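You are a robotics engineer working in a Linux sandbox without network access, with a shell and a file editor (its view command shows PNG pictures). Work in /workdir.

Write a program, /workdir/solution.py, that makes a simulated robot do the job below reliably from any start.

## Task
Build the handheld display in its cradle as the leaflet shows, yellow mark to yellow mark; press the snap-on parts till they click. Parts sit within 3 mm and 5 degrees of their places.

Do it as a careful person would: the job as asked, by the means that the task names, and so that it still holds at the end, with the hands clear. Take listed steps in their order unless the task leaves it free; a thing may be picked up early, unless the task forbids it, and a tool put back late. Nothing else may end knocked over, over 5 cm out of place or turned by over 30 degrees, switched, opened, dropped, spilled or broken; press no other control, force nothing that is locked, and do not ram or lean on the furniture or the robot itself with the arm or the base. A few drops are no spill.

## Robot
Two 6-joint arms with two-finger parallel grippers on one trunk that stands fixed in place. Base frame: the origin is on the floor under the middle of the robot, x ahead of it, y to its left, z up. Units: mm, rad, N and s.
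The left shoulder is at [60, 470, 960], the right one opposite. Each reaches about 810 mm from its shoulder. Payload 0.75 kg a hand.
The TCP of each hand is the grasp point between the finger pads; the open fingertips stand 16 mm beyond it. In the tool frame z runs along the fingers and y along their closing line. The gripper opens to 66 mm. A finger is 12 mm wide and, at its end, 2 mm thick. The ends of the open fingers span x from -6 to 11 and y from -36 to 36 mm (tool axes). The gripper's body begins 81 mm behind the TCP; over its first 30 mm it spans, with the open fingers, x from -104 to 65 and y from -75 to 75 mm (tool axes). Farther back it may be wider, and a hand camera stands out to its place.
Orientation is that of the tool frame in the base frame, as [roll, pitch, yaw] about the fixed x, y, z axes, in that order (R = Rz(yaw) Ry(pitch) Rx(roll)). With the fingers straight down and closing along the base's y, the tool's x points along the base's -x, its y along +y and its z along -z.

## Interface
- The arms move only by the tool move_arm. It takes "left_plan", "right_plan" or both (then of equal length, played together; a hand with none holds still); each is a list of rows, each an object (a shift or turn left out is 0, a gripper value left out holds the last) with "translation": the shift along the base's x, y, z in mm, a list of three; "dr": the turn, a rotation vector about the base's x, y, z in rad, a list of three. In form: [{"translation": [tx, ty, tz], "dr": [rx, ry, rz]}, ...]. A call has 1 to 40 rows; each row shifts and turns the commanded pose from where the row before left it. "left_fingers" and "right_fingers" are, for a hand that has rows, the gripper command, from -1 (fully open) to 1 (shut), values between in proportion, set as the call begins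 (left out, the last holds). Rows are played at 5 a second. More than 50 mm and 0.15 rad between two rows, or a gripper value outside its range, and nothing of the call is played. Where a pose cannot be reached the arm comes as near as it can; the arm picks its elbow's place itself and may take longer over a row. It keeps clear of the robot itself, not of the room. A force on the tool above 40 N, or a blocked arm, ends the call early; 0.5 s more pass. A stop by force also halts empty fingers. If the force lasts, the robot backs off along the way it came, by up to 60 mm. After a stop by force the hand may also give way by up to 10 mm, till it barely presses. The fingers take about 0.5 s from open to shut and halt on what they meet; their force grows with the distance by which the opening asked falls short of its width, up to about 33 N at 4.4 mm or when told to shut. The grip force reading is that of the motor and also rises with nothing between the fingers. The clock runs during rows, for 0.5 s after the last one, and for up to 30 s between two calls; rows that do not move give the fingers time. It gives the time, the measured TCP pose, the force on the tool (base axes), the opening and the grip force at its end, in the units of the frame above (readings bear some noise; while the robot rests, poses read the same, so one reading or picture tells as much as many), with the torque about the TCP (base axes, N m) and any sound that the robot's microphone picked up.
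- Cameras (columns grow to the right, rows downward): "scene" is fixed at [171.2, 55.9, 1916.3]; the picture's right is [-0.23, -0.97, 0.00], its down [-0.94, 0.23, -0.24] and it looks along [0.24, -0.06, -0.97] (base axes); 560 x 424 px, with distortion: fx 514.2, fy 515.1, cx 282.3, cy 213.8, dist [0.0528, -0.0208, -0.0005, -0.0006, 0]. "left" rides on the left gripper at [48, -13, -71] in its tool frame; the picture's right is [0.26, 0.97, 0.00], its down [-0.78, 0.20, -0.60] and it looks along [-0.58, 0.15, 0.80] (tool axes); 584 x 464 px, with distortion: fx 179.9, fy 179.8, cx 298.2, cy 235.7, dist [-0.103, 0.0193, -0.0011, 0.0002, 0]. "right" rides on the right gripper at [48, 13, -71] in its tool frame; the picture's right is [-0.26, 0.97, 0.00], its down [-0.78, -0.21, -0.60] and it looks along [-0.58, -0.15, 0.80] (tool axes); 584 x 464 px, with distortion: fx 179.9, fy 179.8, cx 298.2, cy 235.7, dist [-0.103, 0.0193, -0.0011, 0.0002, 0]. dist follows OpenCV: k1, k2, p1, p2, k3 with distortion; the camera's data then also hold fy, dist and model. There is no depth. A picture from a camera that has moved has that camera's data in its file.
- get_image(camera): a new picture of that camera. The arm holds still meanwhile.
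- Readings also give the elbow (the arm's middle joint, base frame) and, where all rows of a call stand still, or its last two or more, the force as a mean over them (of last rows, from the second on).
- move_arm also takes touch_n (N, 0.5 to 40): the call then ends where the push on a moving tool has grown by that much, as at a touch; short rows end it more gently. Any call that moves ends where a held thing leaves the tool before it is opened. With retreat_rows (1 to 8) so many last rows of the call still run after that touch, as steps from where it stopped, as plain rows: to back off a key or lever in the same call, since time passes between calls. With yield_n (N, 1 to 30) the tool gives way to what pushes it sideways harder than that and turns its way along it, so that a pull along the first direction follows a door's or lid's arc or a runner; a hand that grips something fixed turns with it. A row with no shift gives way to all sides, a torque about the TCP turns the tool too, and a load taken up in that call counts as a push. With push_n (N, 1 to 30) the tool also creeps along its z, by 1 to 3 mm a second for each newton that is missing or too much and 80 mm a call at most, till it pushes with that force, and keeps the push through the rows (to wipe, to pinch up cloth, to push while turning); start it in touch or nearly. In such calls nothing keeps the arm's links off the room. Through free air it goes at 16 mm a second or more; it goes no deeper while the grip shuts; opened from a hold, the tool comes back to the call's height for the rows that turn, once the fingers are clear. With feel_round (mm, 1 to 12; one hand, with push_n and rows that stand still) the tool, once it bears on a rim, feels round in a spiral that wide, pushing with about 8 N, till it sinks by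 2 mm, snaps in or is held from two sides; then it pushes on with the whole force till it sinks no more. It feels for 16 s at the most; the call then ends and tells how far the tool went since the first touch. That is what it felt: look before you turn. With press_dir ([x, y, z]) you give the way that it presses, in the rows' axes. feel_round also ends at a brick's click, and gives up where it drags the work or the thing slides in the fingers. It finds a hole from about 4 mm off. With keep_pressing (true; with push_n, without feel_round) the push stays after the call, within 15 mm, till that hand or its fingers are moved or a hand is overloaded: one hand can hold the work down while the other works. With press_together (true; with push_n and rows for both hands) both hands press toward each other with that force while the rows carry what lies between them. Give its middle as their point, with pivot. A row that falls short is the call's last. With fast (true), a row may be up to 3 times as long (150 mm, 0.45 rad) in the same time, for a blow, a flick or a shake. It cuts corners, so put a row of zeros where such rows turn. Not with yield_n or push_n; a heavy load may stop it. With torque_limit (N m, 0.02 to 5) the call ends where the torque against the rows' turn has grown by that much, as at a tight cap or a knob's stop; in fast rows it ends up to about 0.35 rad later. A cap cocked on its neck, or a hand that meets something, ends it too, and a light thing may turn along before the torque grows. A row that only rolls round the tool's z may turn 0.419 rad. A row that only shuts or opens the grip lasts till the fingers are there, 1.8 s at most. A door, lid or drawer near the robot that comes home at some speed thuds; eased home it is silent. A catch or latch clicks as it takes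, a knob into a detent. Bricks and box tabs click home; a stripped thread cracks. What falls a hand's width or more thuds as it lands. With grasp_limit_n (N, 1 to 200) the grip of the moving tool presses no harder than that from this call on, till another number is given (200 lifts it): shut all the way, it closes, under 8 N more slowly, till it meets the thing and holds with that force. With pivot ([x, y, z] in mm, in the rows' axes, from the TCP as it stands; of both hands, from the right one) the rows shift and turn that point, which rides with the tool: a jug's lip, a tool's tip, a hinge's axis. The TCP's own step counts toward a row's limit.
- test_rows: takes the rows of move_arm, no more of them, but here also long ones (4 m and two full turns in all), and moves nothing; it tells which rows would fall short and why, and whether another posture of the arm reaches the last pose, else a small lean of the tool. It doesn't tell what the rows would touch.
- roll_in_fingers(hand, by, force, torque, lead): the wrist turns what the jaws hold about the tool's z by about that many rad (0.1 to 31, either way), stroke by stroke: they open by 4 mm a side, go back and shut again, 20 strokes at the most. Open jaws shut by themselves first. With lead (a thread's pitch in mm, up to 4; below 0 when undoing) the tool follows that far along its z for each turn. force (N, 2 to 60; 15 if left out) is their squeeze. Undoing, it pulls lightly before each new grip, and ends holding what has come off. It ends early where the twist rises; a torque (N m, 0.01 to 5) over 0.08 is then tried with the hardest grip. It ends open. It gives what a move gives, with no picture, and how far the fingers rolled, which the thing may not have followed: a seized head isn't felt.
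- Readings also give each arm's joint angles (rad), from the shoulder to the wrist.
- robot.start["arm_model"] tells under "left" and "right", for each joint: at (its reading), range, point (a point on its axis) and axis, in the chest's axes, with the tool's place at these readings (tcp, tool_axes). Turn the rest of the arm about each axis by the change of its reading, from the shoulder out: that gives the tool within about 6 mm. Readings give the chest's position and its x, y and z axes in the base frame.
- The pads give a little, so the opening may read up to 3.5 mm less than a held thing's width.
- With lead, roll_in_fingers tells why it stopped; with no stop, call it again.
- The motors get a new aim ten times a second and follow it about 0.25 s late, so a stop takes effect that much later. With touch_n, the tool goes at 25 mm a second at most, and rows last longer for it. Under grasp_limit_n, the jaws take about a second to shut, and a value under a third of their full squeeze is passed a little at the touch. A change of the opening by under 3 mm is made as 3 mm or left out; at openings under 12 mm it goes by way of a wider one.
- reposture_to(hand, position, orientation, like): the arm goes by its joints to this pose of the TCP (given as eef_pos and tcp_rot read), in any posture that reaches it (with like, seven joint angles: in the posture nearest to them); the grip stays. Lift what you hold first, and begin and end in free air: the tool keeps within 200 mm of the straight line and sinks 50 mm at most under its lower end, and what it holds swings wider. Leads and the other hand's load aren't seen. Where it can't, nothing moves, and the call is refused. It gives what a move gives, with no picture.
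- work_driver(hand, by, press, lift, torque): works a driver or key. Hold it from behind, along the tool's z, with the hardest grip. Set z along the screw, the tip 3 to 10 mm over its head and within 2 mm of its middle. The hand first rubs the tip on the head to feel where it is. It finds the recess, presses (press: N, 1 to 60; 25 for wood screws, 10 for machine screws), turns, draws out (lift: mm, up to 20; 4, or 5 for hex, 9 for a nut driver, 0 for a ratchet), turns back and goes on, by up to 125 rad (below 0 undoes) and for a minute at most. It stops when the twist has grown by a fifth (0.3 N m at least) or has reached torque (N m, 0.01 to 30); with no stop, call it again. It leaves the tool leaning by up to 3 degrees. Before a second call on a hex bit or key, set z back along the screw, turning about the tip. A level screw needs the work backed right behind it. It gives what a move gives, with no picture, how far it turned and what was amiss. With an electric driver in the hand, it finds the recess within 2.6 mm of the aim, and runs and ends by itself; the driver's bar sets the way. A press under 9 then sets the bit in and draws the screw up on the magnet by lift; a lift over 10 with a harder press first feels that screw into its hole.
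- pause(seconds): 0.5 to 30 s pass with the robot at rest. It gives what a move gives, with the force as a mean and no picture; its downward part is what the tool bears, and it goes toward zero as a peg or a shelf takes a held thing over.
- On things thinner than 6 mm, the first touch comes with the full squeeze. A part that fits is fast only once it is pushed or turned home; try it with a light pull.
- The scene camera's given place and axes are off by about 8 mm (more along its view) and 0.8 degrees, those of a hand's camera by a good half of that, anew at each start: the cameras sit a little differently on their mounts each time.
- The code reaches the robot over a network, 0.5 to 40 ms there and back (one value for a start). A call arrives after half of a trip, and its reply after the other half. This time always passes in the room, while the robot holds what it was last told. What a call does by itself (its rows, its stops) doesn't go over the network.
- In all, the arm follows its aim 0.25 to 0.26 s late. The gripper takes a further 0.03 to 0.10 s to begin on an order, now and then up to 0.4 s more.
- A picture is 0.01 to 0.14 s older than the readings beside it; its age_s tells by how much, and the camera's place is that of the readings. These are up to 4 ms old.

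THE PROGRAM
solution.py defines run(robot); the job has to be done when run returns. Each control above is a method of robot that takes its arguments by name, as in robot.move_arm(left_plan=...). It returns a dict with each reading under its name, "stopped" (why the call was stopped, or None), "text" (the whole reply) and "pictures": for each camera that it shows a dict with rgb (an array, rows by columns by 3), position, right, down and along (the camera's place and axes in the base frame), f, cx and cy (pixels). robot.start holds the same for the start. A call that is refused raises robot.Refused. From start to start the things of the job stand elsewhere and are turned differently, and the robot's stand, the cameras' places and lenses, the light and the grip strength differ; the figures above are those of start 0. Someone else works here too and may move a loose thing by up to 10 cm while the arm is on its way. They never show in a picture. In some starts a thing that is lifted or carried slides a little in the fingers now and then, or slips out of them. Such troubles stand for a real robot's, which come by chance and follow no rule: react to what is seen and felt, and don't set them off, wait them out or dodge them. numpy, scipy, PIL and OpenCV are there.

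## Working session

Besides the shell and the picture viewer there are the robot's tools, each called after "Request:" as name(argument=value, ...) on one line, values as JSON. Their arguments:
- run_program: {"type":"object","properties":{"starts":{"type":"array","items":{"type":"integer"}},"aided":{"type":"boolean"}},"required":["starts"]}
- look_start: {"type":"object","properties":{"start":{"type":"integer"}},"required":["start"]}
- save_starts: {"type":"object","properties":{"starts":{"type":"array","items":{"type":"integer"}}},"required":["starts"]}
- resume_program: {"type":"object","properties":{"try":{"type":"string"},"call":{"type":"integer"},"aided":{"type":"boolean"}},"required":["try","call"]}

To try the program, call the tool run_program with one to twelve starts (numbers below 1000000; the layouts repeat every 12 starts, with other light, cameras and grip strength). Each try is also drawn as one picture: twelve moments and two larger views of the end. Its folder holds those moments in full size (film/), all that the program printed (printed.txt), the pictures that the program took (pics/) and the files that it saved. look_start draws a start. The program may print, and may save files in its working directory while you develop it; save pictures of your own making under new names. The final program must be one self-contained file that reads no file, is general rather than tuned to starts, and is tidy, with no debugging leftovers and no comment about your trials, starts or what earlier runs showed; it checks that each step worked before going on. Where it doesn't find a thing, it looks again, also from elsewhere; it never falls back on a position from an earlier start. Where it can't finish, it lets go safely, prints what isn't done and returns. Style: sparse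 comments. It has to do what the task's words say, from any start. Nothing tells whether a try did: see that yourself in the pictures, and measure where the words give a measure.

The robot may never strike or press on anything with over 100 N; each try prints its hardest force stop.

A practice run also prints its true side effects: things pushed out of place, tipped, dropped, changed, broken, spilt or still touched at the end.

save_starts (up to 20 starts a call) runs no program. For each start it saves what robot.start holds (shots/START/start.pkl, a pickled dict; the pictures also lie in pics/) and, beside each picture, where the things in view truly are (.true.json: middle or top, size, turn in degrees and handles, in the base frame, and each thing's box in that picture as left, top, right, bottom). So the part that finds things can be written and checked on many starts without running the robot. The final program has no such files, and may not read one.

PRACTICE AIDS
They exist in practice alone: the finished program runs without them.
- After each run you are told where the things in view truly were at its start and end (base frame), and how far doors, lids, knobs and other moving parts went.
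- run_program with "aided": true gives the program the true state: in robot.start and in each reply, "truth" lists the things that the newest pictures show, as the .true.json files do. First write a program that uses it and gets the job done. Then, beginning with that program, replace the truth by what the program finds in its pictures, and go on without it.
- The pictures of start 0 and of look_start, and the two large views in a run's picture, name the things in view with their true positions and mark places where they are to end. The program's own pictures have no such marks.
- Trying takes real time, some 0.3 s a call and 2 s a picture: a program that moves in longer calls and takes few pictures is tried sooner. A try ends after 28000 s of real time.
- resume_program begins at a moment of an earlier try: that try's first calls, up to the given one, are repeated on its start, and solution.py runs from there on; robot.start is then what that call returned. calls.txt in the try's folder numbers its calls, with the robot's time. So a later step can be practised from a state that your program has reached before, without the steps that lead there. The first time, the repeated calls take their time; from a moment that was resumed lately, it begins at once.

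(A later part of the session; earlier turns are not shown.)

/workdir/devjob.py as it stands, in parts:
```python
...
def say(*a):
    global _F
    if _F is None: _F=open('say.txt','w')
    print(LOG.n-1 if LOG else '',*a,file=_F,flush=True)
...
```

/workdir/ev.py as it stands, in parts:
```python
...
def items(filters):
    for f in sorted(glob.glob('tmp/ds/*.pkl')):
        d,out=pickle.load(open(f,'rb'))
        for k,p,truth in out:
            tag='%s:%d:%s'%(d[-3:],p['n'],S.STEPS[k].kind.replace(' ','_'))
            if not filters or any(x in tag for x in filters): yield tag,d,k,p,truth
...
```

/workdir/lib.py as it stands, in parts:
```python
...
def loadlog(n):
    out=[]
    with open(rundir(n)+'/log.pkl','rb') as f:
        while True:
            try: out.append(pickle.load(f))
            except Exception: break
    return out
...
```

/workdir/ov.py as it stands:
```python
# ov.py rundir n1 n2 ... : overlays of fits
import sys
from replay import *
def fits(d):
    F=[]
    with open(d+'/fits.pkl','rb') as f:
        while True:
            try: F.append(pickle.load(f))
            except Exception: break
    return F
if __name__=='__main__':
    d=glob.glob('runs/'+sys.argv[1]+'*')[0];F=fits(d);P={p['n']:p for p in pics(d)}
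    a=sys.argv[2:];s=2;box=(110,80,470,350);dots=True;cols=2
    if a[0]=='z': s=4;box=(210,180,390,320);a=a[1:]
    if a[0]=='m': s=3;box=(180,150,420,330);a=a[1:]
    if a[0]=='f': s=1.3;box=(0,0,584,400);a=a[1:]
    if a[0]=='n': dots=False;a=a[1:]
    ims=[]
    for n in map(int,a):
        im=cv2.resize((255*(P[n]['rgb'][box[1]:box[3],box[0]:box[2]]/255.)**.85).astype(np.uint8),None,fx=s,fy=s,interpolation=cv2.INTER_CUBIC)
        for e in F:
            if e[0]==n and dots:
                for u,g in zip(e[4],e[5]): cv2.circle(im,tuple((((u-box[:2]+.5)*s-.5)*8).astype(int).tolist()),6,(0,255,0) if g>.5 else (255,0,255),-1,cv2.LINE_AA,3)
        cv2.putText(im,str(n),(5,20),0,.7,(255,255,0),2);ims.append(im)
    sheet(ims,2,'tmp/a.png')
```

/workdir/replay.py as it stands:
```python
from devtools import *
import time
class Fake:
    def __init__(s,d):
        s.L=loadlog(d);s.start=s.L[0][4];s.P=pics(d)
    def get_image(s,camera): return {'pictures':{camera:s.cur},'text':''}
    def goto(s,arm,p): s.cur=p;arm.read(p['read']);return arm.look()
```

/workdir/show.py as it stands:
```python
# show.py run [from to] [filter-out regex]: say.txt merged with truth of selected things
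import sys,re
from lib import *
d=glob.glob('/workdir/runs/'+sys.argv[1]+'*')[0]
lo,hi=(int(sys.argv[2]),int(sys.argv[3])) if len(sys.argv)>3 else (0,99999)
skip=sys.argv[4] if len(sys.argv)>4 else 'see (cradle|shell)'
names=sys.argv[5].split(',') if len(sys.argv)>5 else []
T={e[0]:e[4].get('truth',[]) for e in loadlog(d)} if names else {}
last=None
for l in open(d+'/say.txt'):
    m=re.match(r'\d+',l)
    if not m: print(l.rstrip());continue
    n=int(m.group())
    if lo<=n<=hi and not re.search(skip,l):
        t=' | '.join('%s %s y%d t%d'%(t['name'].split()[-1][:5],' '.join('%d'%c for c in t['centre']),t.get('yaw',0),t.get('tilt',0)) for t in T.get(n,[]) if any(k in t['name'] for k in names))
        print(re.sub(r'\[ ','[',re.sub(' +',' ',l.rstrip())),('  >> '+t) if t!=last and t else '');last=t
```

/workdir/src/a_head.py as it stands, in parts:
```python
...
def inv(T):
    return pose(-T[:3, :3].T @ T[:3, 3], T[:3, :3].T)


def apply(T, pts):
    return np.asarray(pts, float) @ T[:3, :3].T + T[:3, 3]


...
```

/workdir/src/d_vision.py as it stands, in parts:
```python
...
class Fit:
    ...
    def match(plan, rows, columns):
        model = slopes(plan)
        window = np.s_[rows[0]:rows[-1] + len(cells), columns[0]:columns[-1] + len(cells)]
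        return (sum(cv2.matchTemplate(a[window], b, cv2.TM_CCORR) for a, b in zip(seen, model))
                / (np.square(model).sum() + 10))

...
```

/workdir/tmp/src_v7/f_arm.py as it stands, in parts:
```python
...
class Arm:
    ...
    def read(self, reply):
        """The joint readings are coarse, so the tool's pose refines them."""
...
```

```bash
cd /workdir && python3 show.py 040_start158 660 675 'xxxx' board,shell | cut -c1-200; python3 - <<'E'
from lib import *
for e in loadlog('runs/040_start158'):
    if 660<=e[0]<=675:
        r=e[4];print(e[0],e[1],{k:(len(v) if isinstance(v,list) else v) for k,v in e[3].items()},r.get('left_eef_pos'),r.get('left_contact_force'),r.get('left_gripper_width'),r.get('left_grip_force'),r.get('stopped'),[ (t['centre'],t.get('tilt')) for t in r.get('truth',[]) if 'shell' in t['name'] or 'board' in t['name']])
E
python3 ov.py 040_start158 m 659 661 674 656
```

```text
661 see cradle OK 0.72 n171 s1 [-0.1 0. -0.4 -2.5 -0.5 -1.6]   >> shell 500 -9 762 y-90 t0 | board 499 -10 798 y-90 t3
661 see shell OK 0.82 n24 s1 [-0.1 0.1 -0.1 -1.1 0.5 1.4] 
661 see board NO 0.53 n582 s0 [-0.1 -0.1 -0.4 2.8 9.1 -2.6] 
661 hover [-0.6 -1.1 17.5 1.9 -0.1 -3.9] 
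661 nudge [-1.1 0.6 16.5] F [1.4 -0.6 2.5] 
662 nudge [-0.6 -0.1 14. ] F [-11.5 9.3 2.3]   >> shell 500 -9 762 y-90 t0 | board 500 -10 796 y-90 t3
663 nudge [-1.1 0.5 8.8] F [-10.4 7.7 2.4]   >> shell 500 -9 762 y-90 t0 | board 499 -10 790 y-90 t3
664 nudge [0.4 -0.5 8. ] F [0. -1.4 2.7]   >> shell 500 -9 762 y-90 t0 | board 501 -10 790 y-90 t3
665 nudge [0.2 0.4 5. ] F [-10.9 7.9 2.6]   >> shell 500 -9 762 y-90 t0 | board 500 -10 787 y-90 t3
666 nudge [0.2 0.2 2.9] F [-6.3 5.6 2.9]   >> shell 500 -9 762 y-90 t0 | board 500 -10 785 y-90 t3
667 nudge [0.7 -0.6 2.8] F [-1.5 1.7 2.9]   >> shell 500 -9 762 y-90 t0 | board 501 -10 784 y-90 t3
668 nudge [0.4 -0.7 0.8] F [-8.5 6.6 4.3]   >> shell 500 -9 762 y-90 t0 | board 501 -10 783 y-90 t1
669 nudge [0.7 -0.7 -0.5] F [-11. 8.3 5.5]   >> shell 500 -9 762 y-90 t0 | board 501 -10 781 y-90 t0
669 down [0.7 0.6 0.5 -5.9 -3.6 0.4] 
674 see cradle OK 0.63 n305 s1 [0.2 -0. -0. -1.2 -1.2 -1.3]   >> shell 444 -10 763 y-90 t26 | board 435 -9 781 y-90 t26
674 see shell NO 0.05 n189 s0 [-0.2 -0.2 0. 0. 0.1 0.2] 
674 see board NO 0.08 n521 s0 [-0.7 0.3 -0.2 0.1 0.4 -0.9] 
674 left False [0. -0. 0. 0. 0. 0.] 
674 TROUBLE the board is not in its place 
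660 move_arm {'left_plan': 5} [501.3, -0.5, 801.2] [1.4, -0.6, 2.5] 45.1 19.2 None [([500.0, -9.0, 762.0], 0), ([499.0, -10.0, 798.0], 3)]
661 get_image {'camera': 'left'} None None None None None [([500.0, -9.0, 762.0], 0), ([499.0, -10.0, 798.0], 3)]
662 move_arm {'left_plan': 1} [501.8, -1.2, 798.7] [-11.5, 9.3, 2.3] 45.1 18.7 None [([500.0, -9.0, 762.0], 0), ([500.0, -10.0, 796.0], 3)]
663 move_arm {'left_plan': 1} [501.4, -0.6, 793.5] [-10.4, 7.7, 2.4] 45.1 19.5 None [([500.0, -9.0, 762.0], 0), ([499.0, -10.0, 790.0], 3)]
664 move_arm {'left_plan': 1} [502.9, -1.5, 792.7] [0.0, -1.4, 2.7] 45.1 19.6 None [([500.0, -9.0, 762.0], 0), ([501.0, -10.0, 790.0], 3)]
665 move_arm {'left_plan': 1} [502.7, -0.7, 789.7] [-10.9, 7.9, 2.6] 45.1 19.4 None [([500.0, -9.0, 762.0], 0), ([500.0, -10.0, 787.0], 3)]
666 move_arm {'left_plan': 1} [502.8, -0.9, 787.6] [-6.3, 5.6, 2.9] 45.1 18.7 None [([500.0, -9.0, 762.0], 0), ([500.0, -10.0, 785.0], 3)]
667 move_arm {'left_plan': 1} [503.3, -1.6, 787.5] [-1.5, 1.7, 2.9] 45.1 18.7 None [([500.0, -9.0, 762.0], 0), ([501.0, -10.0, 784.0], 3)]
668 move_arm {'left_plan': 1} [503.0, -1.7, 785.5] [-8.5, 6.6, 4.3] 45.1 18.8 None [([500.0, -9.0, 762.0], 0), ([501.0, -10.0, 783.0], 1)]
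669 move_arm {'left_plan': 1} [503.3, -1.7, 784.2] [-11.0, 8.3, 5.5] 45.1 19.4 None [([500.0, -9.0, 762.0], 0), ([501.0, -10.0, 781.0], 0)]
670 move_arm {'left_plan': 5, 'left_fingers': -0.696969696969697} [503.3, -2.2, 783.2] [-3.6, 2.1, 5.9] 48.2 0.0 None [([501.0, -10.0, 762.0], 0), ([500.0, -10.0, 781.0], 0)]
671 move_arm {'left_plan': 10} [501.5, -0.6, 836.8] [-0.3, 0.1, -5.8] 48.2 0.1 None [([500.0, -8.0, 815.0], 1), ([500.0, -9.0, 834.0], 1)]
672 move_arm {'left_plan': 3, 'left_fingers': -1.0} [503.2, -1.2, 841.2] [1.7, -0.8, -4.9] 66.0 0.1 None [([444.0, -10.0, 763.0], 26), ([435.0, -9.0, 781.0], 26)]
673 move_arm {'left_plan': 2} [490.0, -5.6, 841.7] [12.7, -10.5, -3.2] 66.0 0.1 None [([444.0, -10.0, 763.0], 26), ([435.0, -9.0, 781.0], 26)]
674 get_image {'camera': 'left'} None None None None None [([444.0, -10.0, 763.0], 26), ([435.0, -9.0, 781.0], 26)]
675 move_arm {'left_plan': 27} [386.1, 516.9, 931.6] [8.7, 1.2, -2.4] 66.0 0.1 None [([444.0, -10.0, 763.0], 26), ([435.0, -9.0, 781.0], 26)]
```

View /workdir/tmp/a.png

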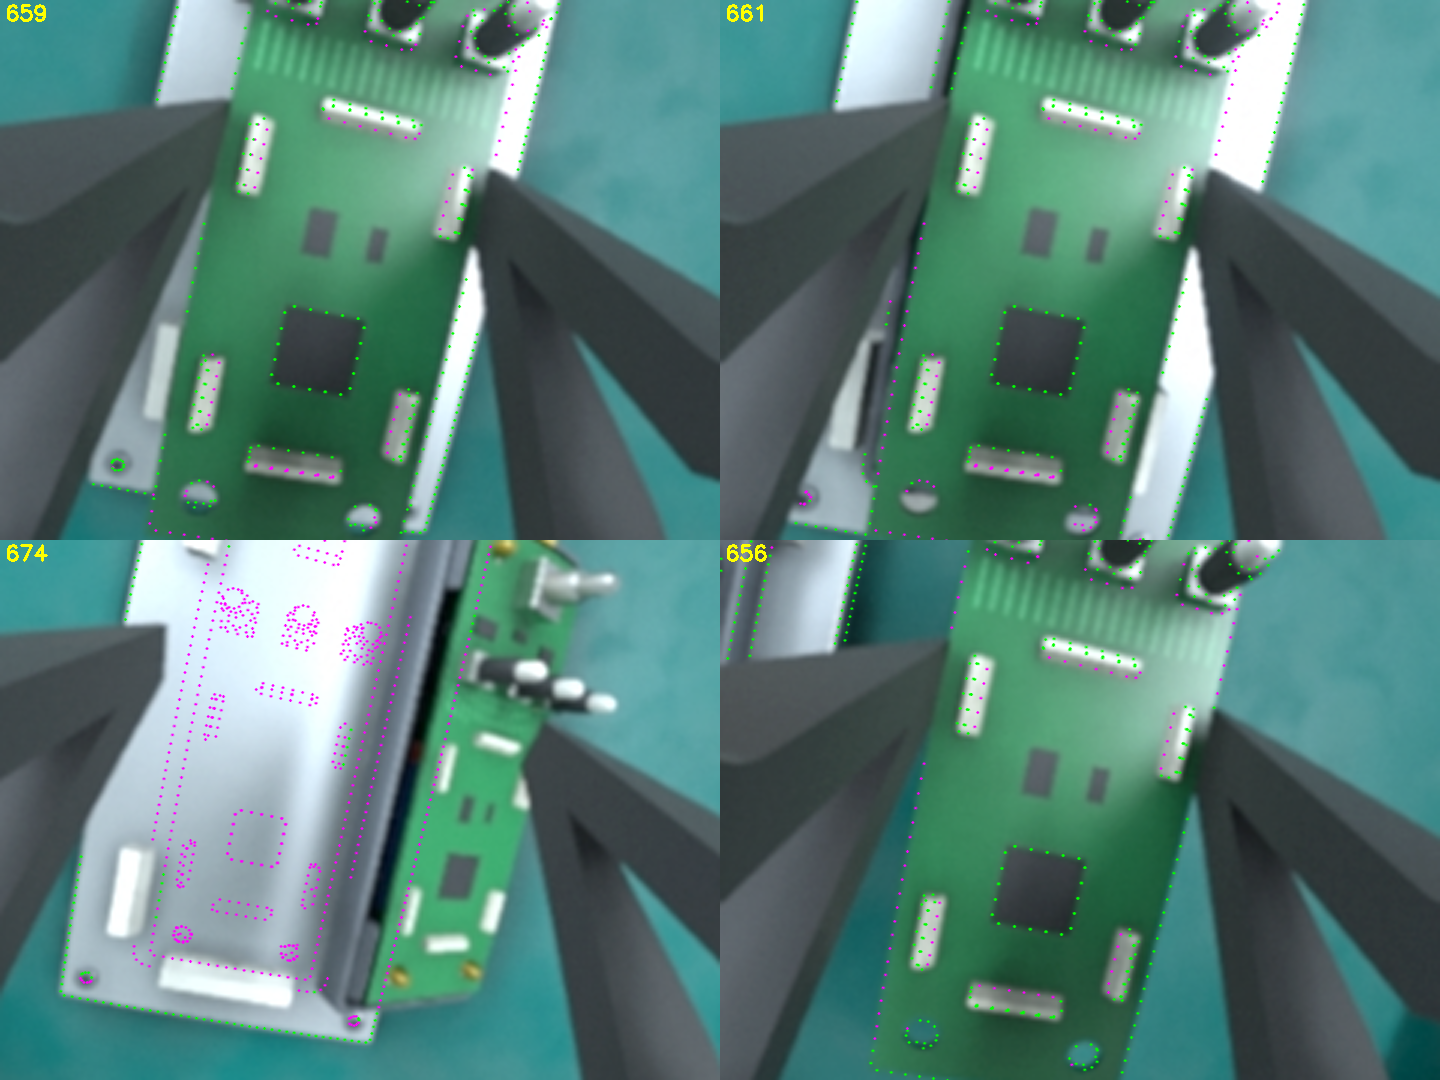

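```bash
cd /workdir && cat > t62.py <<'E'
from lib import *
import re
for d in sorted(glob.glob('runs/03[4-9]*')+glob.glob('runs/040*')):
    try: L=loadlog(d)
    except Exception as e: continue
    S=open(d+'/say.txt').read().split('\n')
    kinds=[(int(m.group(1)),m.group(2)) for l in S if (m:=re.match(r'(\d+) ([a-z][a-z ]+) (left|right) \[',l))]
    out=[]
    for e in L:
        for s in('left','right'):
            if s+'_fingers' in e[3]:
                want=33*(1-e[3][s+'_fingers']);got=e[4][s+'_gripper_width']
                if want-got>1.0 and len(e[3][s+'_plan'])>=5:
                    k=[k for n,k in kinds if n<=e[0]]
                    out.append('%d %s %.0f/%.1f'%(e[0],k[-1] if k else '',want,got))
    print(d[-12:],out)
    del L
E
python3 t62.py
```

```text
034_start136 []
034_start140 []
034_start142 []
034_start143 []
034_start144 []
034_start145 []
034_start146 ['292 spacer 20/18.9']
034_start147 ['327 spacer 20/18.9']
035_start144 []
036_start144 []
037_start144 ['429 board 56/48.2']
038_start144 []
039_start148 []
039_start149 []
039_start150 []
039_start151 ['205 battery 39/37.6']
039_start152 []
039_start153 []
039_start154 []
039_start155 []
040_start156 []
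040_start157 []
040_start158 ['670 board 56/48.2']
040_start159 []
040_start160 []
040_start161 []
040_start162 ['1043 red cap 27/25.9']
040_start163 []
```

```bash
cd /workdir && cat > t63.py <<'E'
from ov import *
import re,solution as S
for d in sorted(glob.glob('runs/03[4-9]*')+glob.glob('runs/040*')):
    try: T=open(d+'/say.txt').read().split('\n');F=fits(d)
    except Exception: continue
    kind=None;out=[]
    for i,l in enumerate(T):
        if m:=re.match(r'(\d+) ([a-z][a-z ]+) (left|right) \[',l): kind=m.group(2)
        if kind=='board' and ('gripped' in l or ' down ' in l):
            n=int(l.split()[0]);z=re.findall(r'-?\d+\.\d*',T[i-1])[2]
            if ' down ' in l and 'put' not in l:
                f=[e for e in F if e[0]<=n and e[2]=='board'][-1]
                tip=S.apply(S.inv(f[7])@f[8],S.TIP)
                out.append('put %s tip %s'%(z,tip.round(1)))
            else: out.append('take '+z)
    print(d[-12:],out)
E
python3 t63.py; python3 show.py 037_start144 400 440 'see cradle' board,shell | cut -c1-200 | tail -32
```

```text
034_start136 ['take 0.2', 'put -0.6 tip [-0.1  0.1 -2.8]']
034_start140 ['take 0.1', 'put 7.9 tip [ 0.2 -0.  -2.5]', 'put -0.7 tip [ 0.2 -0.  -2.6]']
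034_start142 ['take -0.8', 'put 4.5 tip [-0.7  0.  -4. ]', 'put -1.1 tip [-0.7  0.1 -3.9]']
034_start143 ['take -0.5', 'put -0.5 tip [-0.4  0.1 -3.7]']
034_start144 ['take -0.7', 'put 0.1 tip [ 0.6  0.1 -2.4]']
034_start145 ['take 0.4', 'put -0.9 tip [-1.3  0.1 -2.2]']
034_start146 ['take 0.1', 'put -0.5 tip [-1.1  0.1 -2. ]']
034_start147 []
035_start144 []
036_start144 []
037_start144 ['take 0.4', 'put 0.3 tip [ 0.6  0.  -4.2]']
038_start144 []
039_start148 ['take 0.3', 'put -0.2 tip [-0.3  0.1  0.3]']
039_start149 ['take 0.3', 'put -0.8 tip [-0.3  0.1 -1.8]']
039_start150 []
039_start151 ['take -1.1', 'put 4.8 tip [-3.2  3.2 10.5]']
039_start152 ['take -1.']
039_start153 ['take 0.', 'put -0.9 tip [-0.8  0.1 -1.8]']
039_start154 ['take -0.3', 'put 7.6 tip [-0.4  0.1 -2.2]', 'put 0.1 tip [-0.4  0.1 -2.3]']
039_start155 ['take 0.2', 'put -0.6 tip [ 0.4  0.1 -2. ]']
040_start156 ['take -1.1', 'put 0.3 tip [-0.2 -0.  -3.4]']
040_start157 ['take -0.4', 'put -0.1 tip [ 0.1  0.1 -2.6]']
040_start158 ['take -0.9', 'put -0.5 tip [-0.5  0.1 -3.1]', 'take 0.2', 'take -0.6', 'take -4.5', 'take -0.', 'put 0.2 tip [0.9 0.1 0.5]']
040_start159 ['take 0.1']
040_start160 ['take -1.9', 'take -1.', 'put 7.7 tip [ 0.2  0.1 -2.4]', 'put -0.3 tip [ 0.2  0.1 -2.3]']
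040_start161 ['take 0.3', 'put -0.1 tip [ 0.6  0.1 -2.7]']
040_start162 ['take -0.', 'put 0.3 tip [-0.3  0.1 -2. ]']
040_start163 ['take 0.3', 'take 2.', 'put 0.1 tip [0.7 0.  0.6]']
401 nudge [-0.2 0.1 15.8] F [1. -0.2 4.3] 
402 nudge [-0.3 0.2 13.6] F [1.3 1.3 4. ] 
403 nudge [-0.3 0.3 10.7] F [1.7 0. 3.3] 
404 nudge [-0.8 -0.5 7.2] F [2.5 0.2 3.5] 
405 nudge [-0. -0.2 4.4] F [-6.4 -0.4 2.8] 
406 nudge [0.8 -0.4 3.1] F [1.3 -0.3 3.2] 
407 nudge [-0.3 0. 1.2] F [-3.1 -0.4 4.1] 
408 nudge [0.2 0.3 0.5] F [-1.8 0. 3. ] 
409 nudge [0.4 -0.1 0.4] F [-2.7 0.9 3.5] 
410 gripped 45.0 19.4 [-4.7 1.6 4.6]   >> shell 500 -9 762 y-90 t0 | board 343 341 772 y-100 t0
415 see shell OK 0.67 n170 s1 [-0.1 0. -0.2 -1.7 0.9 -3. ]   >> shell 500 -9 762 y-90 t0 | board 381 -16 838 y-90 t0
415 see board OK 0.66 n607 s0 [0.1 -0.1 0.2 -1.9 -1.9 -3.1] 
418 see shell OK 0.68 n18 s17 [-0.3 -1.6 -0.4 1.8 0.4 -6.6]   >> shell 500 -9 762 y-90 t0 | board 499 -10 816 y-90 t1
418 see board OK 0.70 n606 s0 [0. -0. 0. 0.5 0.5 -0.2] 
420 see shell OK 0.75 n18 s2 [-0.3 -0.5 -0.2 0.1 0.4 2.8]   >> shell 500 -9 762 y-90 t0 | board 500 -10 802 y-90 t0
420 see board OK 0.71 n587 s0 [0. -0. 0. 0.5 0.4 -0.2] 
420 hover [1.4 0.9 20.9 5. -3.7 -2.3] 
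420 nudge [1. -1.3 19.9] F [3.3 -2.4 2.6] 
421 nudge [0. -0.1 16.7] F [3.2 -3.1 1.4]   >> shell 500 -9 762 y-90 t0 | board 499 -9 798 y-90 t0
422 nudge [-0.4 0.4 12.4] F [-5.2 3.6 1.3]   >> shell 500 -9 762 y-90 t0 | board 498 -9 794 y-90 t1
423 nudge [0.3 -0.3 10.8] F [1.2 -0.7 2.2]   >> shell 500 -9 762 y-90 t0 | board 499 -9 792 y-90 t0
424 nudge [-0.1 0.3 8.1] F [-2.9 2.7 2.6]   >> shell 500 -9 762 y-90 t0 | board 499 -9 790 y-90 t0
425 nudge [-0.3 0.3 6.9] F [-7.7 6.5 3.8]   >> shell 500 -9 762 y-90 t0 | board 498 -9 788 y-90 t1
426 nudge [0.6 -0. 5.8] F [1.8 -0.8 2.9]   >> shell 500 -9 762 y-90 t0 | board 499 -9 787 y-90 t0
427 nudge [0.2 0.2 2.8] F [-6.9 8.3 2.8]   >> shell 499 -9 762 y-90 t0 | board 499 -9 784 y-90 t0
428 nudge [0.5 0.2 0.3] F [-0.9 1.4 2.6]   >> shell 499 -9 762 y-90 t0 | board 499 -9 782 y-90 t0
428 down [-0.2 0.5 1.3 1.1 -1.7 3.9] 
433 see shell NO 0.10 n166 s0 [-0.1 -0.6 -0.1 0. -0. 3.3]   >> shell 519 -10 768 y-90 t13 | board 514 -10 787 y-90 t13
433 see board NO 0.20 n481 s0 [1.3 -1.2 0.5 1. 0.4 -8.6] 
433 left False [-0. 0. 0. 0. 0. 0.] 
433 TROUBLE the board is not in its place 
438 sight [(0.36, [517.0, -12.0, 769.0], 'board'), (0.0, [498.0, -11.0, 767.0], 'board')] 
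```

```bash
cd /workdir && python3 show.py 040_start157 625 960 'see (cradle|shell)|nudge|slide' screen,diffuser,guide | cut -c1-250 | head -150
```

```text
625 press 8 [0.1 0. -0.4] F [9.9 -7. 14.3]   >> guide 474 400 758 y-79 t0 | diffu 496 311 757 y-76 t0 | scree 518 221 758 y-73 t0
626 press 12 [-0.3 0.4 -0.7] F [5.9 -4.5 17.5] 
627 TEXT ['heard: snap'] 
627 press 16 [-0.7 0.7 -1.7] F [9.6 -7.7 20.4] 
632 see board OK 0.72 n325 s5 [-0.5 -0.9 -0.1 -0.3 -1.4 1.9] 
632 see frame OK 0.91 n87 s3 [-0.4 -0.1 1.3 -0.3 1. 7.3] 
632 left True [-0.2 -0. 0.2 -0. 0. 5.4] 
632 CHECKPOINT 9 
632 light guide left [30. 0. 180. 0.] 
636 see light guide OK 0.94 n94 s5 [6.9 -0.7 -0.6 -1.7 3.3 -10.9] 
639 see light guide OK 0.89 n78 s0 [-0. -0.1 -0.2 0.3 0.1 -2.5] 
647 gripped 39.4 8.7 [-5.4 -1. 3.4]   >> guide 474 401 759 y-79 t0 | diffu 496 311 757 y-76 t0 | scree 518 221 758 y-73 t0
652 DROPPED light guide [469.8 161.7 845.4] [388.6 4.1 844.8]   >> guide 474 146 746 y-92 t8 | diffu 496 311 757 y-76 t0 | scree 518 221 758 y-73 t0
652 TROUBLE harness drop 
658 see board OK 0.61 n290 s2 [-0.2 -0.3 0.1 0.2 -0.5 6.6] 
658 see frame OK 0.74 n135 s1 [-0.2 -0.1 0.2 -1.9 -3. 0.6] 
658 sight [] 
663 see board OK 0.68 n331 s1 [-0.1 -0.1 -0. 1.4 1.2 -3.6] 
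663 see frame OK 0.68 n54 s1 [0.3 -0. -0.3 -1. 0.4 2.2] 
663 sight [(0.83, [474.0, 152.0, 743.0], 'light guide'), (0.83, [474.0, 152.0, 742.0], 'light guide'), (0.83, [474.0, 152.0, 744.0], 'light guide')] 
667 see panel holder OK 0.42 n256 s14 [5.7 -5.2 -0.3 3.9 1.1 -14.3] 
667 sight [(0.83, [475.0, 152.0, 744.0], 'light guide'), (0.83, [475.0, 152.0, 744.0], 'light guide'), (0.39, [477.0, 151.0, 757.0], 'light guide')] 
667 adopt light guide 0.83 [475. 152.3 744.5] 89 7 
668 see light guide OK 0.96 n94 s1 [-0.7 -0.7 1.4 -4.4 -0.5 -1. ] 
668 light guide left [30. 0. 180. 0.] 
673 see light guide OK 0.95 n94 s2 [-0.3 -0.9 -1.3 -8.1 13.8 1.5] 
676 see light guide OK 0.96 n78 s1 [0.2 -0.3 -0.6 0.9 -2.3 -0.2] 
682 gripped 39.4 8.6 [-5.4 3.2 2.4]   >> guide 475 146 746 y-92 t8 | diffu 496 311 757 y-76 t0 | scree 518 221 758 y-73 t0
687 see board OK 0.64 n341 s1 [-0.1 -0.2 0.1 -0.3 -0.2 -3.2]   >> guide 379 -18 825 y-89 t5 | diffu 496 311 757 y-76 t0 | scree 518 221 758 y-73 t0
687 see frame OK 0.77 n54 s1 [0.2 0.1 -0.2 -1.1 0.4 1.3] 
687 see light guide OK 0.87 n63 s1 [-0. -0.1 -0.6 2.1 8.1 3.5] 
690 see board OK 0.72 n297 s2 [-0.1 -0.4 0.1 -0.3 -0.1 0.3]   >> guide 499 12 815 y-89 t5 | diffu 496 311 757 y-76 t0 | scree 518 221 758 y-73 t0
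690 see frame OK 0.93 n12 s0 [-0.1 0.1 0.1 0.2 -0.1 1.2] 
690 see light guide OK 0.64 n62 s2 [0.1 -0.1 -0.1 -1.5 5.7 1.4] 
692 see board OK 0.69 n334 s1 [0. -0.2 -0.2 -0.8 -0.6 -1.1]   >> guide 499 11 797 y-89 t5 | diffu 496 311 757 y-76 t0 | scree 518 221 758 y-73 t0
692 see frame OK 0.90 n13 s0 [-0.1 0.1 0.2 0.2 -0.1 0.5] 
692 see light guide OK 0.60 n61 s1 [0. 0. 0. 1.1 -0.4 2.4] 
692 hover [-0.3 -0.7 21.7 -84.5 55.2 -0.4] 
704 down [1. 1.1 1.4 -86.8 48.5 -4.2]   >> guide 501 10 777 y-90 t4 | diffu 496 311 757 y-76 t0 | scree 518 221 758 y-73 t0
716 touch [0.7 0.2 1. ]   >> guide 501 10 776 y-89 t0 | diffu 496 311 757 y-76 t0 | scree 518 221 758 y-73 t0
717 height -1 0.9943289134434359 [-6. 3.8 5.1]   >> guide 501 9 776 y-90 t0 | diffu 496 311 757 y-76 t0 | scree 518 221 758 y-73 t0
731 touch [0.3 0.5 0.5]   >> guide 502 9 776 y-90 t0 | diffu 496 311 757 y-76 t0 | scree 518 221 758 y-73 t0
732 height 1 0.5422534428076808 [-7.9 5.9 5.6] 
737 see board OK 0.76 n299 s4 [0.8 0.7 0. -0.1 -0.4 0.1]   >> guide 501 10 776 y-89 t0 | diffu 496 311 757 y-76 t0 | scree 518 221 758 y-73 t0
737 see frame OK 0.91 n77 s3 [0.2 0.4 0.6 -0.9 0.7 -4.6] 
737 see light guide OK 0.93 n18 s0 [-0. -0.2 0.2 -0. 0.1 -0. ] 
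737 left True [-0. -0.1 0. 0. 0. -0.1] 
737 RESULT ok 9 light guide [('ght guide', [501.0, 10.0, 776.0], -89.0, 0)] 
737 CHECKPOINT 10 
737 diffuser left [33. 0. 180. 0.] 
741 see diffuser OK 0.95 n95 s4 [5.4 -2.3 -0.5 -1.4 4.3 -13.8] 
744 see diffuser OK 0.92 n78 s0 [0. -0.2 -0.1 -0.3 -0.1 0.8] 
754 gripped 39.8 4.2 [-1.1 -1. 4.4]   >> guide 501 10 776 y-89 t0 | diffu 495 310 758 y-76 t0 | scree 518 221 758 y-73 t0
759 see diffuser OK 0.90 n63 s0 [0.3 -0. 0.1 -0.1 7.3 3. ]   >> guide 501 10 776 y-89 t0 | diffu 498 153 827 y-90 t10 | scree 518 221 758 y-73 t0
762 see board OK 0.71 n305 s0 [0.1 0. -0. -1.6 0.9 -1.3]   >> guide 501 10 776 y-89 t0 | diffu 500 11 816 y-90 t10 | scree 518 221 758 y-73 t0
762 see frame OK 0.92 n13 s2 [0.2 0.4 0.1 -0.2 0.4 -3.1] 
762 see diffuser OK 0.73 n63 s2 [0.1 -0.1 0.2 2.1 8.4 0.7] 
764 see board OK 0.69 n331 s1 [0. 0. 0.2 -1. 0.4 -3. ]   >> guide 501 10 776 y-89 t0 | diffu 500 11 800 y-90 t10 | scree 518 221 758 y-73 t0
764 see frame OK 0.93 n31 s1 [0.1 0.1 0.2 -0.4 -0.1 1.5] 
764 see diffuser OK 0.63 n42 s1 [-0. -0.1 -0.1 0.4 0.8 -1.2] 
764 hover [-1.8 -0.8 22.4 -77.2 165.4 2.4] 
772 down [0. 0. 5.7 -78.8 156.8 0. ]   >> guide 502 9 776 y-90 t2 | diffu 501 9 784 y-90 t10 | scree 518 221 758 y-73 t0
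785 touch [0.8 0.4 0.6]   >> guide 500 9 776 y-90 t0 | diffu 500 8 778 y-90 t0 | scree 518 221 758 y-73 t0
786 height -1 0.48538073652669134 [-6.5 5.8 5.1] 
802 touch [1.5 2.3 -0. ]   >> guide 500 9 776 y-90 t1 | diffu 500 8 778 y-90 t1 | scree 518 221 758 y-73 t0
803 height 1 0.014699126491020564 [13.1 -6.6 6.9] 
808 see board OK 0.72 n298 s5 [0.2 -1. 0. -0.3 0.4 -3.4]   >> guide 500 9 776 y-90 t0 | diffu 499 8 778 y-90 t0 | scree 518 221 758 y-73 t0
808 see frame OK 0.89 n77 s2 [0. -0.1 0.9 -0.2 0.8 -0.6] 
808 see diffuser OK 0.91 n18 s4 [-0. -0.6 0.8 -0.3 0.2 -4.2] 
808 left True [-0. -0.3 0.1 -0. 0. -2. ] 
808 CHECKPOINT 11 
808 screen left [30. 0. 0. 0.] 
812 see screen OK 0.55 n146 s4 [6.5 2. -0.1 0.3 0.8 -7.4] 
815 see screen OK 0.56 n130 s2 [0.5 -0.3 -0.3 -0. -0. -10.9] 
823 gripped 26.2 4.9 [-8.7 -0.4 4.2]   >> guide 500 9 776 y-90 t0 | diffu 499 8 778 y-90 t0 | scree 511 217 766 y-75 t88
823 TROUBLE the screen is not in the fingers 
830 see panel holder OK 0.59 n668 s42 [2.1 4.3 -0.3 5.6 -1.9 5.1]   >> guide 500 9 776 y-90 t0 | diffu 499 8 778 y-90 t0 | scree 510 217 766 y-75 t90
830 sight [(0.1, [510.0, 225.0, 756.0], 'flipped screen'), (0.1, [510.0, 227.0, 756.0], 'flipped screen'), (0.09, [510.0, 225.0, 756.0], 'flipped screen')] 
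835 see panel holder OK 0.50 n396 s3 [0.2 -0.9 -0.1 2.6 -0. 6.4] 
835 sight [(0.12, [505.0, 54.0, 763.0], 'flipped screen'), (0.12, [505.0, 54.0, 763.0], 'screen'), (0.12, [504.0, 54.0, 762.0], 'flipped screen')] 
840 see board NO 0.24 n60 s0 [0.5 -0.2 0. 0. 0.3 -1.7] 
840 see frame OK 0.90 n95 s2 [-0.4 -0.2 0.3 0. 1.4 -2.5] 
840 sight [(0.21, [502.0, 215.0, 753.0], 'flipped screen'), (0.21, [502.0, 214.0, 754.0], 'flipped screen'), (0.21, [500.0, 221.0, 753.0], 'flipped screen')] 
844 see panel holder OK 0.48 n483 s4 [-0.1 1. -0.1 0.8 -3.4 -7.4] 
844 sight [(0.12, [510.0, 225.0, 755.0], 'flipped screen'), (0.12, [507.0, 233.0, 757.0], 'flipped screen'), (0.11, [510.0, 225.0, 755.0], 'flipped screen')] 
848 see panel holder OK 0.50 n474 s2 [-0.3 -0.2 -0.4 2.9 -2.4 2.4] 
848 sight [(0.11, [517.0, 237.0, 754.0], 'screen'), (0.11, [518.0, 234.0, 754.0], 'flipped screen'), (0.11, [532.0, 279.0, 755.0], 'screen')] 
853 see panel holder OK 0.61 n689 s1 [0.6 -0.5 -0.1 1.3 -2. -2.4] 
853 sight [(0.17, [510.0, 223.0, 755.0], 'flipped screen'), (0.16, [499.0, 220.0, 753.0], 'flipped screen'), (0.15, [499.0, 220.0, 752.0], 'flipped screen')] 
858 see panel holder OK 0.63 n549 s3 [0.3 0.5 -0.1 0.5 -2. 7. ] 
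858 sight [(0.16, [567.0, 400.0, 752.0], 'screen'), (0.15, [568.0, 388.0, 754.0], 'flipped screen'), (0.15, [569.0, 389.0, 754.0], 'flipped screen')] 
863 see panel holder OK 0.53 n342 s24 [-0.8 0.8 -0.1 6.6 1.3 19. ] 
863 sight [] 
868 see panel holder OK 0.47 n645 s12 [-0.3 2.3 0.9 -2. 1.2 -12.4] 
868 sight [(0.11, [501.0, 214.0, 755.0], 'flipped screen'), (0.11, [502.0, 213.0, 756.0], 'flipped screen'), (0.1, [502.0, 214.0, 757.0], 'flipped screen')] 
873 see panel holder OK 0.54 n594 s18 [0.2 -2. -0.3 1.4 0.5 -19.4] 
873 sight [(0.13, [513.0, 225.0, 755.0], 'flipped screen'), (0.13, [513.0, 225.0, 755.0], 'flipped screen'), (0.07, [511.0, 63.0, 773.0], 'flipped screen')] 
878 sight [(0.07, [466.0, 9.0, 758.0], 'flipped screen'), (0.07, [466.0, 9.0, 758.0], 'flipped screen'), (0.06, [466.0, 12.0, 759.0], 'flipped screen')] 
883 sight [] 
888 see board OK 0.66 n274 s2 [0.5 -0.1 -0.1 -1.2 1.3 -5.5] 
888 see frame OK 0.84 n68 s1 [0.5 -0.2 0.3 0. -0.7 1.7] 
888 sight [(0.19, [530.0, -183.0, 764.0], 'screen'), (0.16, [531.0, -178.0, 762.0], 'screen'), (0.15, [531.0, -182.0, 763.0], 'flipped screen')] 
892 sight [(0.33, [525.0, -185.0, 759.0], 'screen'), (0.32, [525.0, -185.0, 760.0], 'screen'), (0.32, [526.0, -179.0, 757.0], 'screen')] 
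892 adopt screen 0.33 [525.4 -184.7 758.6] 83 5 
896 see screen OK 0.42 n90 s11 [-0.1 -7. -0.7 -1.6 -5. 2.8] 
896 retrieve screen right 36.1 40.0 (np.float64(13.05), -4) 14 0.0 32.0 False -1.0 
901 see screen NO 0.25 n21 s0 [0. -3.2 -0.2 -1.6 0.4 -1.3] 
901 TROUBLE the screen is not where it was 
907 sight [(0.18, [525.0, -185.0, 760.0], 'screen'), (0.18, [525.0, -185.0, 760.0], 'screen'), (0.17, [525.0, -180.0, 760.0], 'screen')] 
912 see peg holder OK 0.55 n99 s3 [-3.8 1.2 0. 0.2 -0.7 12. ] 
912 sight [(0.17, [525.0, -185.0, 760.0], 'screen'), (0.16, [525.0, -184.0, 761.0], 'screen'), (0.15, [525.0, -184.0, 761.0], 'screen')] 
917 see board OK 0.68 n274 s2 [0.4 0.1 -0.2 -1.5 1.9 -5.2] 
917 see frame OK 0.84 n67 s1 [0.5 -0.1 0. -0. 0.2 2.8] 
917 sight [(0.12, [531.0, -178.0, 761.0], 'screen'), (0.11, [531.0, -183.0, 764.0], 'screen'), (0.08, [531.0, -182.0, 763.0], 'flipped screen')] 
922 sight [(0.14, [530.0, -185.0, 759.0], 'screen'), (0.14, [530.0, -185.0, 758.0], 'screen'), (0.12, [531.0, -181.0, 758.0], 'screen')] 
927 sight [] 
932 sight [] 
937 see peg holder OK 0.45 n266 s12 [3.8 1.7 0.2 0.6 1. -6.2] 
937 sight [(0.16, [523.0, -183.0, 762.0], 'screen'), (0.16, [523.0, -181.0, 761.0], 'screen'), (0.15, [528.0, -184.0, 764.0], 'screen')] 
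942 sight [(0.06, [481.0, -40.0, 781.0], 'flipped screen')] 
947 sight [] 
952 see board NO 0.23 n54 s0 [0.2 0. -0. 0. 0.1 2.7] 
952 see frame OK 0.91 n92 s3 [-0.6 -0.1 0.5 -0.1 -0.1 -1.3] 
952 sight [(0.23, [503.0, 216.0, 752.0], 'flipped screen'), (0.22, [503.0, 213.0, 753.0], 'flipped screen'), (0.22, [502.0, 214.0, 754.0], 'flipped screen')] 
956 see panel holder OK 0.47 n474 s2 [0.3 1.3 0.2 -1.3 -2.3 -2.2] 
956 sight [(0.12, [513.0, 232.0, 755.0], 'flipped screen'), (0.12, [513.0, 232.0, 756.0], 'flipped screen'), (0.12, [507.0, 233.0, 756.0], 'flipped screen')] 
960 see panel holder OK 0.51 n477 s6 [-0. -0.7 -0.5 2.8 -2.2 8.8] 
960 sight [(0.11, [534.0, 279.0, 754.0], 'screen'), (0.09, [533.0, 278.0, 755.0], 'flipped screen'), (0.09, [533.0, 278.0, 755.0], 'flipped screen')] 
```

```bash
cd /workdir && python3 show.py 040_start157 808 824 'xxx' screen | cut -c1-200; python3 show.py 040_start157 737 754 'xxx' diffuser | cut -c1-200; python3 - <<'E'
from lib import *
for e in loadlog('runs/040_start157'):
    if 812<=e[0]<=825:
        r=e[4];print(e[0],e[1],{k:(len(v) if isinstance(v,list) else v) for k,v in e[3].items()},r.get('left_eef_pos'),r.get('left_tcp_rot'),r.get('left_contact_force'),r.get('left_gripper_width'),r.get('left_grip_force'),r.get('stopped'),[ (t['centre'],t.get('tilt')) for t in r.get('truth',[]) if 'screen' in t['name']])
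E
python3 ov.py 040_start157 m 812 815 830 744
```

```text
808 see cradle OK 0.84 n308 s0 [0.1 0.1 0.1 0. 0.1 0.7]   >> scree 518 221 758 y-73 t0
808 see shell OK 0.65 n167 s3 [0.4 -0.2 0.6 0.8 0.9 4.2] 
808 see board OK 0.72 n298 s5 [0.2 -1. 0. -0.3 0.4 -3.4] 
808 see frame OK 0.89 n77 s2 [0. -0.1 0.9 -0.2 0.8 -0.6] 
808 see diffuser OK 0.91 n18 s4 [-0. -0.6 0.8 -0.3 0.2 -4.2] 
808 left True [-0. -0.3 0.1 -0. 0. -2. ] 
808 CHECKPOINT 11 
808 screen left [30. 0. 0. 0.] 
812 see screen OK 0.55 n146 s4 [6.5 2. -0.1 0.3 0.8 -7.4] 
815 see screen OK 0.56 n130 s2 [0.5 -0.3 -0.3 -0. -0. -10.9] 
815 nudge [0.3 0.4 16. ] F [-6.6 1.9 3.4] 
816 nudge [0.3 0.2 13.6] F [-3.8 1.4 3.4] 
817 nudge [0.5 0.1 10.5] F [-4.8 0.9 3.1] 
818 nudge [0.3 -0.1 8.4] F [-4.3 0.9 3.8] 
819 nudge [0.3 -0. 5.6] F [-5.6 0.7 3.3]   >> scree 518 221 760 y-73 t11
820 nudge [0.3 -0.1 3.5] F [-5.8 1.3 4. ]   >> scree 516 221 763 y-73 t25
821 nudge [0.3 -0. 2.5] F [-5.3 1.6 3.9]   >> scree 515 221 764 y-74 t32
822 nudge [-0.2 0.2 -0.1] F [-7.5 1.9 3.6]   >> scree 509 219 761 y-78 t43
823 gripped 26.2 4.9 [-8.7 -0.4 4.2]   >> scree 511 217 766 y-75 t88
823 TROUBLE the screen is not in the fingers 
737 see cradle OK 0.84 n307 s1 [0.2 0.2 0. 0.4 -1.2 0.1]   >> diffu 496 311 757 y-76 t0
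737 see shell OK 0.55 n146 s2 [0.7 0.4 0.4 0.4 0.2 -0. ] 
737 see board OK 0.76 n299 s4 [0.8 0.7 0. -0.1 -0.4 0.1] 
737 see frame OK 0.91 n77 s3 [0.2 0.4 0.6 -0.9 0.7 -4.6] 
737 see light guide OK 0.93 n18 s0 [-0. -0.2 0.2 -0. 0.1 -0. ] 
737 left True [-0. -0.1 0. 0. 0. -0.1] 
737 RESULT ok 9 light guide [('ght guide', [501.0, 10.0, 776.0], -89.0, 0)] 
737 CHECKPOINT 10 
737 diffuser left [33. 0. 180. 0.] 
741 see diffuser OK 0.95 n95 s4 [5.4 -2.3 -0.5 -1.4 4.3 -13.8] 
744 see diffuser OK 0.92 n78 s0 [0. -0.2 -0.1 -0.3 -0.1 0.8] 
744 nudge [0.6 -0.1 16.3] F [-7.4 1. 4. ] 
745 nudge [1.3 -0.4 14.2] F [-4.6 -0.4 2.5] 
746 nudge [0.7 0.3 11.4] F [3.2 0.4 3.1] 
747 nudge [-0.1 0.4 8.8] F [-2.2 0.3 3.2] 
748 nudge [-0.4 0.5 5.5] F [-3.1 0. 3. ] 
749 nudge [-0.2 -0.6 3.6] F [-0.9 0.3 3.1] 
750 nudge [-0.6 0.2 2. ] F [-2.7 0.2 2.5] 
751 nudge [-0.6 -0.1 0.5] F [-1.2 0.5 2.5] 
752 nudge [-0.5 -0.2 0.5] F [0. 0. 3.2] 
753 nudge [-0.6 -0.2 0.2] F [-0.3 0.7 3.5] 
754 gripped 39.8 4.2 [-1.1 -1. 4.4]   >> diffu 495 310 758 y-76 t0
812 get_image {'camera': 'left'} None None None None None None [([518.0, 221.0, 758.0], 0)]
813 move_arm {'left_plan': 7} [531.6, 245.4, 806.7] [3.094, -0.599, -1.147] [-8.1, 2.7, 3.1] 54.1 0.2 None [([518.0, 221.0, 758.0], 0)]
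814 move_arm {'left_plan': 4} [532.9, 245.1, 792.1] [3.095, -0.597, -1.145] [-6.6, 1.9, 3.4] 54.1 0.0 None [([518.0, 221.0, 758.0], 0)]
815 get_image {'camera': 'left'} None None None None None None [([518.0, 221.0, 758.0], 0)]
816 move_arm {'left_plan': 1} [533.0, 245.0, 789.7] [3.096, -0.598, -1.152] [-3.8, 1.4, 3.4] 54.1 0.0 None [([518.0, 221.0, 758.0], 0)]
817 move_arm {'left_plan': 1} [533.3, 245.0, 786.5] [3.098, -0.599, -1.152] [-4.8, 0.9, 3.1] 54.1 0.1 None [([518.0, 221.0, 758.0], 0)]
818 move_arm {'left_plan': 1} [533.1, 244.8, 784.4] [3.098, -0.599, -1.15] [-4.3, 0.9, 3.8] 54.1 0.0 None [([518.0, 221.0, 758.0], 0)]
819 move_arm {'left_plan': 1} [533.2, 245.0, 781.5] [3.096, -0.598, -1.149] [-5.6, 0.7, 3.3] 54.1 0.5 None [([518.0, 221.0, 760.0], 11)]
820 move_arm {'left_plan': 1} [533.3, 245.0, 779.4] [3.096, -0.598, -1.149] [-5.8, 1.3, 4.0] 54.1 0.0 None [([516.0, 221.0, 763.0], 25)]
821 move_arm {'left_plan': 1} [533.3, 245.1, 778.4] [3.096, -0.599, -1.15] [-5.3, 1.6, 3.9] 54.1 0.2 None [([515.0, 221.0, 764.0], 32)]
822 move_arm {'left_plan': 1} [532.9, 245.3, 775.7] [3.093, -0.597, -1.147] [-7.5, 1.9, 3.6] 54.1 0.6 None [([509.0, 219.0, 761.0], 43)]
823 move_arm {'left_plan': 10, 'grasp_limit_n': 6, 'left_fingers': 1.0} [531.6, 241.4, 775.8] [3.091, -0.598, -1.156] [-8.7, -0.4, 4.2] 26.2 4.9 None [([511.0, 217.0, 766.0], 88)]
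824 move_arm {'left_plan': 5, 'left_fingers': -0.09696969696969715} [533.9, 245.8, 775.8] [3.092, -0.599, -1.145] [-5.3, 2.3, 2.6] 36.0 0.1 None [([510.0, 217.0, 766.0], 90)]
825 move_arm {'left_plan': 12} [532.1, 244.6, 844.9] [3.08, -0.609, -1.148] [0.1, -1.7, -5.1] 36.0 0.1 None [([510.0, 217.0, 766.0], 90)]
```

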